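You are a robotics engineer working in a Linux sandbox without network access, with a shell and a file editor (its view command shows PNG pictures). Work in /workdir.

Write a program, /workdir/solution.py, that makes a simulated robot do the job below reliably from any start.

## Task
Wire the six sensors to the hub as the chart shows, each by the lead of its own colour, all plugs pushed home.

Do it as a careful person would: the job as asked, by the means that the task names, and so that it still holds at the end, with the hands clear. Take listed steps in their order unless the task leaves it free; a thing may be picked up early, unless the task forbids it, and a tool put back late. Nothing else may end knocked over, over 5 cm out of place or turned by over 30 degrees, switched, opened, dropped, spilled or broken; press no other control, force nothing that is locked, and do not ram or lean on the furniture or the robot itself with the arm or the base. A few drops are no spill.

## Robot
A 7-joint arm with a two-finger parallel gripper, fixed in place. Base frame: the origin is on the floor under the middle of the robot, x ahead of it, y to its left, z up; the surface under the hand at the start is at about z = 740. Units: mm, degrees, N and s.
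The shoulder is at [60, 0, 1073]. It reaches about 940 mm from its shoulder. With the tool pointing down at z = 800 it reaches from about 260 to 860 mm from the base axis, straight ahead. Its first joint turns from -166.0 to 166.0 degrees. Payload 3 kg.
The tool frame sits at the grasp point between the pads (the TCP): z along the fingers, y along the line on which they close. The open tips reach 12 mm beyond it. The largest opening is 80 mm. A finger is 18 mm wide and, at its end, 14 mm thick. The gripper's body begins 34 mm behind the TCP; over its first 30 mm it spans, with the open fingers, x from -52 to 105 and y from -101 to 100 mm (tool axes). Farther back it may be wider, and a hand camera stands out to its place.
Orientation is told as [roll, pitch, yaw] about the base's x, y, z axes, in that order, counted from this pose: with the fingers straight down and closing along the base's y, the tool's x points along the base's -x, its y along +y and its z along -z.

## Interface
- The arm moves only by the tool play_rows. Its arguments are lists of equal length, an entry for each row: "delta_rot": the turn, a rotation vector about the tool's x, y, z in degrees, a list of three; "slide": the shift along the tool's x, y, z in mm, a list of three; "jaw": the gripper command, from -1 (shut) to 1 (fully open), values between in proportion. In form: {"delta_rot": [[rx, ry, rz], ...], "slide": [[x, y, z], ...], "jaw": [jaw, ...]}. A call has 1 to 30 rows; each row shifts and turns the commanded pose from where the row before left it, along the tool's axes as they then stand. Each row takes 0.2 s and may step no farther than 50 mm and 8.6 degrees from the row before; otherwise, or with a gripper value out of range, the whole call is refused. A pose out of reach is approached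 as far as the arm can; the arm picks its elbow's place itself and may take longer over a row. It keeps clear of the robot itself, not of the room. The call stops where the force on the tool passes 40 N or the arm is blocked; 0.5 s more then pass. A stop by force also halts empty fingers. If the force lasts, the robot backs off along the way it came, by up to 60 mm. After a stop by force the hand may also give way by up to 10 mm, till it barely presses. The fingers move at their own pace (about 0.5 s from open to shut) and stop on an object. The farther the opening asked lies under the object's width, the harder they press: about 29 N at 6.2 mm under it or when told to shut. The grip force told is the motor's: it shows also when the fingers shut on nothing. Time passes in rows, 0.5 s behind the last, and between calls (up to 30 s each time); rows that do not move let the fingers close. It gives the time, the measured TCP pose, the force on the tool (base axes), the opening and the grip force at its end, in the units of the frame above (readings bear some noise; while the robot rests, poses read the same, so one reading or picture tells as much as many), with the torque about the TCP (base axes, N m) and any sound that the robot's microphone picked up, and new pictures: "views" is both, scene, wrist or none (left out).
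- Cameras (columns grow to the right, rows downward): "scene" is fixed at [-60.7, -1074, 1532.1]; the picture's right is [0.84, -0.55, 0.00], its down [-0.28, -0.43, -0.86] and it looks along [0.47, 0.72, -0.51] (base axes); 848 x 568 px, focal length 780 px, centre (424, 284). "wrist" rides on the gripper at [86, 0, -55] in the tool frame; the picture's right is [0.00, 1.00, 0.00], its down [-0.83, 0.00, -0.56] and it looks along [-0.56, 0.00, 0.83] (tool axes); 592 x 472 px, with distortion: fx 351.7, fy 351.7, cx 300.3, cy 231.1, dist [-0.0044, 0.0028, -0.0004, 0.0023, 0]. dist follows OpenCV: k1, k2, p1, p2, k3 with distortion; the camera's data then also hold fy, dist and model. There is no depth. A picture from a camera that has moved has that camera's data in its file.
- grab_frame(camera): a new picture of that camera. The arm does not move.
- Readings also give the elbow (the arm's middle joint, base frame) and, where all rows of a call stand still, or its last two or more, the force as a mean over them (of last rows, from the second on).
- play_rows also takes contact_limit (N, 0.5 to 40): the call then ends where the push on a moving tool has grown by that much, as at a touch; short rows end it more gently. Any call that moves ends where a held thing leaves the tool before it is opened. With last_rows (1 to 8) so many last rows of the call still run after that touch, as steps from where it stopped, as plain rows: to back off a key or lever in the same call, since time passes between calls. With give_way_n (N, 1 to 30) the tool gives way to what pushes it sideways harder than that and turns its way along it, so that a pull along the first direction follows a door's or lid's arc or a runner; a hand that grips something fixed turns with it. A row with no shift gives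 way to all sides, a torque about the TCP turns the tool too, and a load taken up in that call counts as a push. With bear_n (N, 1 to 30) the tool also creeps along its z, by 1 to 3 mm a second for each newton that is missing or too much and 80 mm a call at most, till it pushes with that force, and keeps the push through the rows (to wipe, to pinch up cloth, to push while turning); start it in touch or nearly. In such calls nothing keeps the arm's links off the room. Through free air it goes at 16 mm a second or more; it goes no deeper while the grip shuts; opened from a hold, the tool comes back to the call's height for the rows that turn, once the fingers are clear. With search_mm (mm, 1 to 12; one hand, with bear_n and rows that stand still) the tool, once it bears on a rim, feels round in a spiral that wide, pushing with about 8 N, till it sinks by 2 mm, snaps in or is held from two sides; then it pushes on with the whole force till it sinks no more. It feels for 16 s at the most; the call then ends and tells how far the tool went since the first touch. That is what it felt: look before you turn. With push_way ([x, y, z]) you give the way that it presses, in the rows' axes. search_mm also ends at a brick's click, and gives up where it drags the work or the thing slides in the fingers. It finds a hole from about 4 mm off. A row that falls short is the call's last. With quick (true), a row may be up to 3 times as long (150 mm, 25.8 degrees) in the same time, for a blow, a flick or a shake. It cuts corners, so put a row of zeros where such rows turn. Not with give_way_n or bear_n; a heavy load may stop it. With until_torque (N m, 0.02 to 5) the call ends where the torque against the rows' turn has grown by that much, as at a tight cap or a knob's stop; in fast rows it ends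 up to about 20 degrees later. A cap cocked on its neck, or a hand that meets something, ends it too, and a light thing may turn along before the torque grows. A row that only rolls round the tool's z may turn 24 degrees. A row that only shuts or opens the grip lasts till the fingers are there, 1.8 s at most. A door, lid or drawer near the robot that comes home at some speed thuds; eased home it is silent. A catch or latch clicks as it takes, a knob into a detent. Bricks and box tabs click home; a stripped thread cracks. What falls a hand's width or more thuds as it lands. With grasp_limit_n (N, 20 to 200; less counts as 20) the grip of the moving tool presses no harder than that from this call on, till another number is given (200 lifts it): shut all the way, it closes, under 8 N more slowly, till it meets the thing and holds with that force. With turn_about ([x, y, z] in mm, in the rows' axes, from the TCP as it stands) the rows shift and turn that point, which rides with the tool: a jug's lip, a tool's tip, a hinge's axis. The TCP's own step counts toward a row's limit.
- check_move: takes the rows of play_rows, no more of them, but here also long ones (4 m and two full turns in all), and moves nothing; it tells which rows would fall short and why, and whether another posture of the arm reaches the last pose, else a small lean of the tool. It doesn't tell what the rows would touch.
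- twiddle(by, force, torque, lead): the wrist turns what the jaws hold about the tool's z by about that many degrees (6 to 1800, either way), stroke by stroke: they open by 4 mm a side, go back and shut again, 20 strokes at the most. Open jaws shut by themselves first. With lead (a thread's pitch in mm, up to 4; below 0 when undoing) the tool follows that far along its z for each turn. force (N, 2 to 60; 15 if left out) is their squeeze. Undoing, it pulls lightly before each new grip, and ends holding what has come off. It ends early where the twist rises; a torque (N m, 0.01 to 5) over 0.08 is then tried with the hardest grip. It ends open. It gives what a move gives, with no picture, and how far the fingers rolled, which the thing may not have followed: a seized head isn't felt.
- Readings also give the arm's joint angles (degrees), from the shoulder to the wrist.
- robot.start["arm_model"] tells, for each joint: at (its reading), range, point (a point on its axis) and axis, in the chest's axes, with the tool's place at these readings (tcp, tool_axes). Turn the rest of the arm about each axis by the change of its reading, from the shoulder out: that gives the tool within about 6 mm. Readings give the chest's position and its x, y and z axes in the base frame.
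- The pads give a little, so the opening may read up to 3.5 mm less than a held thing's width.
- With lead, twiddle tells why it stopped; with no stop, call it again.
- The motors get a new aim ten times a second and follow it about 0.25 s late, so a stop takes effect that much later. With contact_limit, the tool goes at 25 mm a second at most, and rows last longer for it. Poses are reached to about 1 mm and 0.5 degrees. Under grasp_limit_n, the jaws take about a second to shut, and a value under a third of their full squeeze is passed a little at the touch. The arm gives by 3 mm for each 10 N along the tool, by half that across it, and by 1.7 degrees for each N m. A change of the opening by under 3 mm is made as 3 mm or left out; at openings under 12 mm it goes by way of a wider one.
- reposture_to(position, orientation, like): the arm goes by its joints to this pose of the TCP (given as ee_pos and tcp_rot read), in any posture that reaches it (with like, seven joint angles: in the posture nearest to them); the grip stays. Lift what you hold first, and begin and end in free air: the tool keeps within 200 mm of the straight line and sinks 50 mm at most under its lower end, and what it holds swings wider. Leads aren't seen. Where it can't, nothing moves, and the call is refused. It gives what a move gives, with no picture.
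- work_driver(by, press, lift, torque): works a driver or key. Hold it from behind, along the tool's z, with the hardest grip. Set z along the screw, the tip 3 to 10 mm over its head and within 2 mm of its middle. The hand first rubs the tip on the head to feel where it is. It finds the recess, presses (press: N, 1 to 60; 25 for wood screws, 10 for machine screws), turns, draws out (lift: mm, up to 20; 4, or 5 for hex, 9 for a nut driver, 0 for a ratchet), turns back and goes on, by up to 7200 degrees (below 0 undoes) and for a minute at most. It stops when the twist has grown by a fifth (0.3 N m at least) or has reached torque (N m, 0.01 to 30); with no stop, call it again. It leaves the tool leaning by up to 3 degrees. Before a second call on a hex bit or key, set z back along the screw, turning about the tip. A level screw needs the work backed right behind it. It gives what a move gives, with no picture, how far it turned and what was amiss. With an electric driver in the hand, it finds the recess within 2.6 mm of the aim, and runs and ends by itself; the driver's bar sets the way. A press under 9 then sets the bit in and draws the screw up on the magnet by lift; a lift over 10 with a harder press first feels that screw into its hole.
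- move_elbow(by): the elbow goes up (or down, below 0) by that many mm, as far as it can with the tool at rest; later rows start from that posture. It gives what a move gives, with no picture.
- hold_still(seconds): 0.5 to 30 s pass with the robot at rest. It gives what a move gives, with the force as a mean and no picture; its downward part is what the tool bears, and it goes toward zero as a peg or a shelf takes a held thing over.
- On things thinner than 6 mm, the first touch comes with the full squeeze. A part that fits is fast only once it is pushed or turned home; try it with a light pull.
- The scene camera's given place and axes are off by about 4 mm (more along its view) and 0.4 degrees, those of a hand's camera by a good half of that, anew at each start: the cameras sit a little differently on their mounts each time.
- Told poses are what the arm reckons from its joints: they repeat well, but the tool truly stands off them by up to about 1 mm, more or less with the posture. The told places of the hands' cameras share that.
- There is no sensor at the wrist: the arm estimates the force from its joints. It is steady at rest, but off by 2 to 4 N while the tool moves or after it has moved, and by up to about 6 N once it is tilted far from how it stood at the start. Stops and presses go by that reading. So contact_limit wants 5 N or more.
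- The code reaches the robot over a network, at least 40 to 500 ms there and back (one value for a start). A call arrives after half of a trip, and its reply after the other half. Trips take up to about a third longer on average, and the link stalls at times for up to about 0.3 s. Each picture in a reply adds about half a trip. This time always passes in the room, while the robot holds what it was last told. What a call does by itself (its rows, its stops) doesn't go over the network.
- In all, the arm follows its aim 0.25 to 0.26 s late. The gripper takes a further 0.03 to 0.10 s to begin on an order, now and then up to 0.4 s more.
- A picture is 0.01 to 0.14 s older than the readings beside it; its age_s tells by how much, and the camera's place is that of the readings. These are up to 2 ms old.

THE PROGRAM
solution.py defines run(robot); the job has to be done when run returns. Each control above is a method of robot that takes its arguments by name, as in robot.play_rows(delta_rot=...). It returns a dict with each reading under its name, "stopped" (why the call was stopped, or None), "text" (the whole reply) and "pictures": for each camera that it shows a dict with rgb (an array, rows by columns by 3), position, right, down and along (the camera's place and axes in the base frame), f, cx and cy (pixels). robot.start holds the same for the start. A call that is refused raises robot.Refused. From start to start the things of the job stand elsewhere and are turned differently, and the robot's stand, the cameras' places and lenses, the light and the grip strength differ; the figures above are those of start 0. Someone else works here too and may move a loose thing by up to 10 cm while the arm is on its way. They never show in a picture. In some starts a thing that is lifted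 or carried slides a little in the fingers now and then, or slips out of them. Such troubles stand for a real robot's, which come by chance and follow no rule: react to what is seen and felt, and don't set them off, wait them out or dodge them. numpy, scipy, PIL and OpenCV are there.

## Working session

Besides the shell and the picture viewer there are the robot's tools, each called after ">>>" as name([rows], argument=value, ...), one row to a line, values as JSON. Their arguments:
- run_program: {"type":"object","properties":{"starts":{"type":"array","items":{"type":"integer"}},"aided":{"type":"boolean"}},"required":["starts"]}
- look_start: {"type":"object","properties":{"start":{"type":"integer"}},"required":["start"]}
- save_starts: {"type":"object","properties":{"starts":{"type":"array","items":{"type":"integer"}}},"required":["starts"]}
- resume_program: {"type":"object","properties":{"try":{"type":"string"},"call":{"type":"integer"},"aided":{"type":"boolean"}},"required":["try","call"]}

Start 0 reads:
t: 0.0
ee_pos: [492.9, -179.8, 1047.2]
tcp_rot: [0.1, 0.0, 0.0]
contact_force: [0.0, 0.0, 0.0]
moment: [0.0, 0.0, 0.0]
grip_width: 79.9
grip_force: 0.0
joint angles: [22.4, -16.4, -43.2, 135.4, -13.2, 57.5, -12.4]
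elbow: [53.1, -64.0, 1393.1]
chest position: [0.0, -0.0, 1072.9]
chest axes: [[1.0, 0.0, 0.0], [0.0, 1.0, 0.0], [0.0, 0.0, 1.0]]
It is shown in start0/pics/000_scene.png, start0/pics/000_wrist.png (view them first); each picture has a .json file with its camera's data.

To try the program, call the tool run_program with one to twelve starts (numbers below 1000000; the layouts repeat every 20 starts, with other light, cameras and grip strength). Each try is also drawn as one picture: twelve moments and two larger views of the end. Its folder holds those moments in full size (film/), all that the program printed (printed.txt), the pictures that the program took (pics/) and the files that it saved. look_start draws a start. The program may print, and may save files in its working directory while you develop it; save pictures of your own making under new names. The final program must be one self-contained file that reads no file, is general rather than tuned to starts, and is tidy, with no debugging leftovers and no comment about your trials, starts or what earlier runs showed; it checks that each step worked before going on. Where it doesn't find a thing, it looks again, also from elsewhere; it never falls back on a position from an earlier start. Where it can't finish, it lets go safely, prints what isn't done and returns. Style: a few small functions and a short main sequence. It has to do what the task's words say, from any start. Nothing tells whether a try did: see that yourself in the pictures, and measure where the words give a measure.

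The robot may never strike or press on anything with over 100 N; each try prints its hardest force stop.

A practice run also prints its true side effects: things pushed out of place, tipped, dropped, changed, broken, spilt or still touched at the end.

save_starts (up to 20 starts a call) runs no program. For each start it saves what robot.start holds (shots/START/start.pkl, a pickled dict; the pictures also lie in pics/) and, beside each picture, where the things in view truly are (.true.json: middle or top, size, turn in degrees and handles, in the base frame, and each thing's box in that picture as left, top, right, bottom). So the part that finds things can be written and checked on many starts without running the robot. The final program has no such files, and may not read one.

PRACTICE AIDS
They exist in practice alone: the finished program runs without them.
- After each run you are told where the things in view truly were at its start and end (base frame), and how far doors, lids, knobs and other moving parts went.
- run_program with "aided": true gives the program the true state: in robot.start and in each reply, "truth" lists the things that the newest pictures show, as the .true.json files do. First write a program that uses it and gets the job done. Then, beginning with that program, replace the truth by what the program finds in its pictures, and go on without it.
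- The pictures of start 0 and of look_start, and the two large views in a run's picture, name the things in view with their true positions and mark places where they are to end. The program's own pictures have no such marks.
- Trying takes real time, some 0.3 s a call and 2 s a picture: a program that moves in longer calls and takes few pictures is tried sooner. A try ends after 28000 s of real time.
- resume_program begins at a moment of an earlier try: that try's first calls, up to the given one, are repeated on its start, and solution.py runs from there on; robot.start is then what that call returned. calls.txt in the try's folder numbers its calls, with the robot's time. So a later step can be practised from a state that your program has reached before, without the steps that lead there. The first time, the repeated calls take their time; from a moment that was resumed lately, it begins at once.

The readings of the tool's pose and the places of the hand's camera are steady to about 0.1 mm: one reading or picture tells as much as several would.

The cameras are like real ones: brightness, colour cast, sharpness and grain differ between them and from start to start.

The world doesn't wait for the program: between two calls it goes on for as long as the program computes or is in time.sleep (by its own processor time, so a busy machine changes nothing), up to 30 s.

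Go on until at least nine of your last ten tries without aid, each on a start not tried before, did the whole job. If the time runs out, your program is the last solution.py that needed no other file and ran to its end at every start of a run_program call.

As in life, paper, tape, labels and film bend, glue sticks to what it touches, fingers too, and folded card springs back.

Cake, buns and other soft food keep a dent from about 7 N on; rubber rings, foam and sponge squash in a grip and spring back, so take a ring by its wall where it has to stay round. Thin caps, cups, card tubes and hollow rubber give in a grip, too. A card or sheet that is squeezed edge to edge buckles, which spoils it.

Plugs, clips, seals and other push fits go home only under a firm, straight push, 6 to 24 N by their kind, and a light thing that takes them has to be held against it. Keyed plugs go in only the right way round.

View /workdir/start0/pics/000_scene.png

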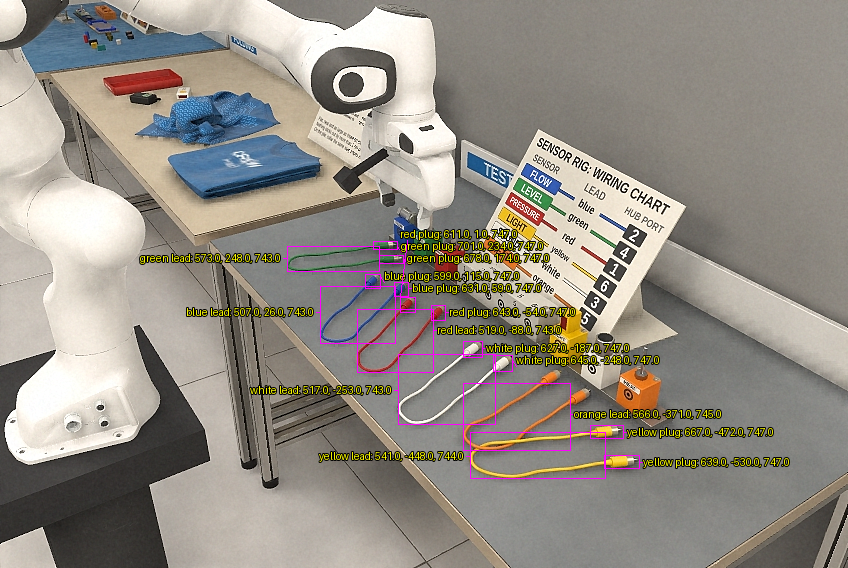

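View /workdir/start0/pics/000_wrist.png

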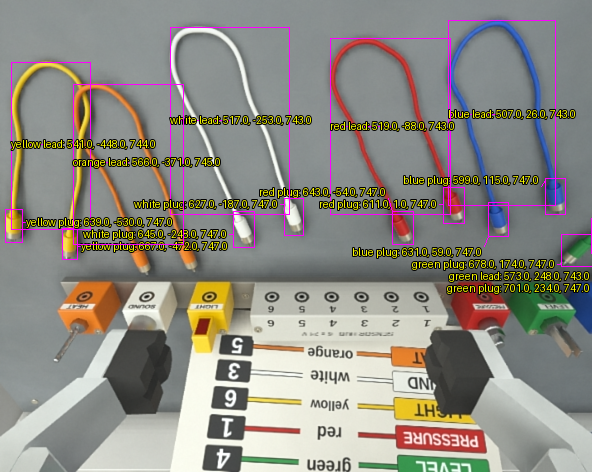

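```bash
cd /workdir; ls -laR . | head -50; cat start0/pics/*.json; nproc; free -g; python3 -c "import cv2, scipy, numpy; print(cv2.__version__, scipy.__version__, numpy.__version__)"; pip list 2>/dev/null
```

```text
.:
total 16
drwxr-xr-x  4 agent agent 4096 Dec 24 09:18 .
drwxr-xr-x 22 root  root  4096 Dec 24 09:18 ..
drwxr-xr-x  2 agent agent 4096 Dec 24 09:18 pics
drwxr-xr-x  3 agent agent 4096 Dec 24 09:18 start0

./pics:
total 8
drwxr-xr-x 2 agent agent 4096 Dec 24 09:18 .
drwxr-xr-x 4 agent agent 4096 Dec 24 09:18 ..

./start0:
total 12
drwxr-xr-x 3 agent agent 4096 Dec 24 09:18 .
drwxr-xr-x 4 agent agent 4096 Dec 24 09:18 ..
drwxr-xr-x 2 agent agent 4096 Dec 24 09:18 pics

./start0/pics:
total 1176
drwxr-xr-x 2 agent agent   4096 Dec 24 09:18 .
drwxr-xr-x 3 agent agent   4096 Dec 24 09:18 ..
-rw-r--r-- 1 agent agent    198 Jan  1  1970 000_scene.json
-rw-r--r-- 1 agent agent 820378 Jan  1  1970 000_scene.png
-rw-r--r-- 1 agent agent    275 Jan  1  1970 000_wrist.json
-rw-r--r-- 1 agent agent 363474 Jan  1  1970 000_wrist.png
{"position": [-60.7, -1074.0, 1532.1], "right": [0.8363, -0.5483, 0.0], "down": [-0.2801, -0.4272, -0.8597], "along": [0.4714, 0.7189, -0.5109], "f": 780.3, "cx": 424.0, "cy": 284.0, "age_s": 0.067}{"position": [407.0, -179.3, 1102.4], "right": [0.0009, 1.0, -0.0001], "down": [0.8274, -0.0007, 0.5615], "along": [0.5615, -0.0006, -0.8274], "f": 351.7, "cx": 300.3, "cy": 231.1, "fy": 351.7, "dist": [-0.0044, 0.0028, -0.0004, 0.0023, 0], "model": "radial", "age_s": 0.051}2
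               total        used        free      shared  buff/cache   available
Mem:               3           0           3           0           0           3
Swap:              0           0           0
4.12.0 1.16.1 2.3.5
```

>>> save_starts(starts=[0,1,2,3,4,5,6,7,8,9,10,11,12,13,14,15,16,17,18,19])

```text
shots/0: start.pkl, pics/000_scene.true.json, pics/000_wrist.true.json
shots/1: start.pkl, pics/000_scene.true.json, pics/000_wrist.true.json
shots/2: start.pkl, pics/000_scene.true.json, pics/000_wrist.true.json
shots/3: start.pkl, pics/000_scene.true.json, pics/000_wrist.true.json
shots/4: start.pkl, pics/000_scene.true.json, pics/000_wrist.true.json
shots/5: start.pkl, pics/000_scene.true.json, pics/000_wrist.true.json
shots/6: start.pkl, pics/000_scene.true.json, pics/000_wrist.true.json
shots/7: start.pkl, pics/000_scene.true.json, pics/000_wrist.true.json
shots/8: start.pkl, pics/000_scene.true.json, pics/000_wrist.true.json
shots/9: start.pkl, pics/000_scene.true.json, pics/000_wrist.true.json
shots/10: start.pkl, pics/000_scene.true.json, pics/000_wrist.true.json
shots/11: start.pkl, pics/000_scene.true.json, pics/000_wrist.true.json
shots/12: start.pkl, pics/000_scene.true.json, pics/000_wrist.true.json
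shots/13: start.pkl, pics/000_scene.true.json, pics/000_wrist.true.json
shots/14: start.pkl, pics/000_scene.true.json, pics/000_wrist.true.json
shots/15: start.pkl, pics/000_scene.true.json, pics/000_wrist.true.json
shots/16: start.pkl, pics/000_scene.true.json, pics/000_wrist.true.json
shots/17: start.pkl, pics/000_scene.true.json, pics/000_wrist.true.json
shots/18: start.pkl, pics/000_scene.true.json, pics/000_wrist.true.json
shots/19: start.pkl, pics/000_scene.true.json, pics/000_wrist.true.json
```

```bash
cd /workdir; mkdir -p v; python3 -c "
import pickle,cv2,numpy as np
for cam in ['scene','wrist']:
  for g in range(5):
    ims=[pickle.load(open(f'shots/{i}/start.pkl','rb'))['pictures'][cam]['rgb'][:,:,::-1] for i in range(4*g,4*g+4)]
    cv2.imwrite(f'v/{cam}{g}.png',np.vstack([np.hstack(ims[:2]),np.hstack(ims[2:])]))
"
```

```text
(no output)
```

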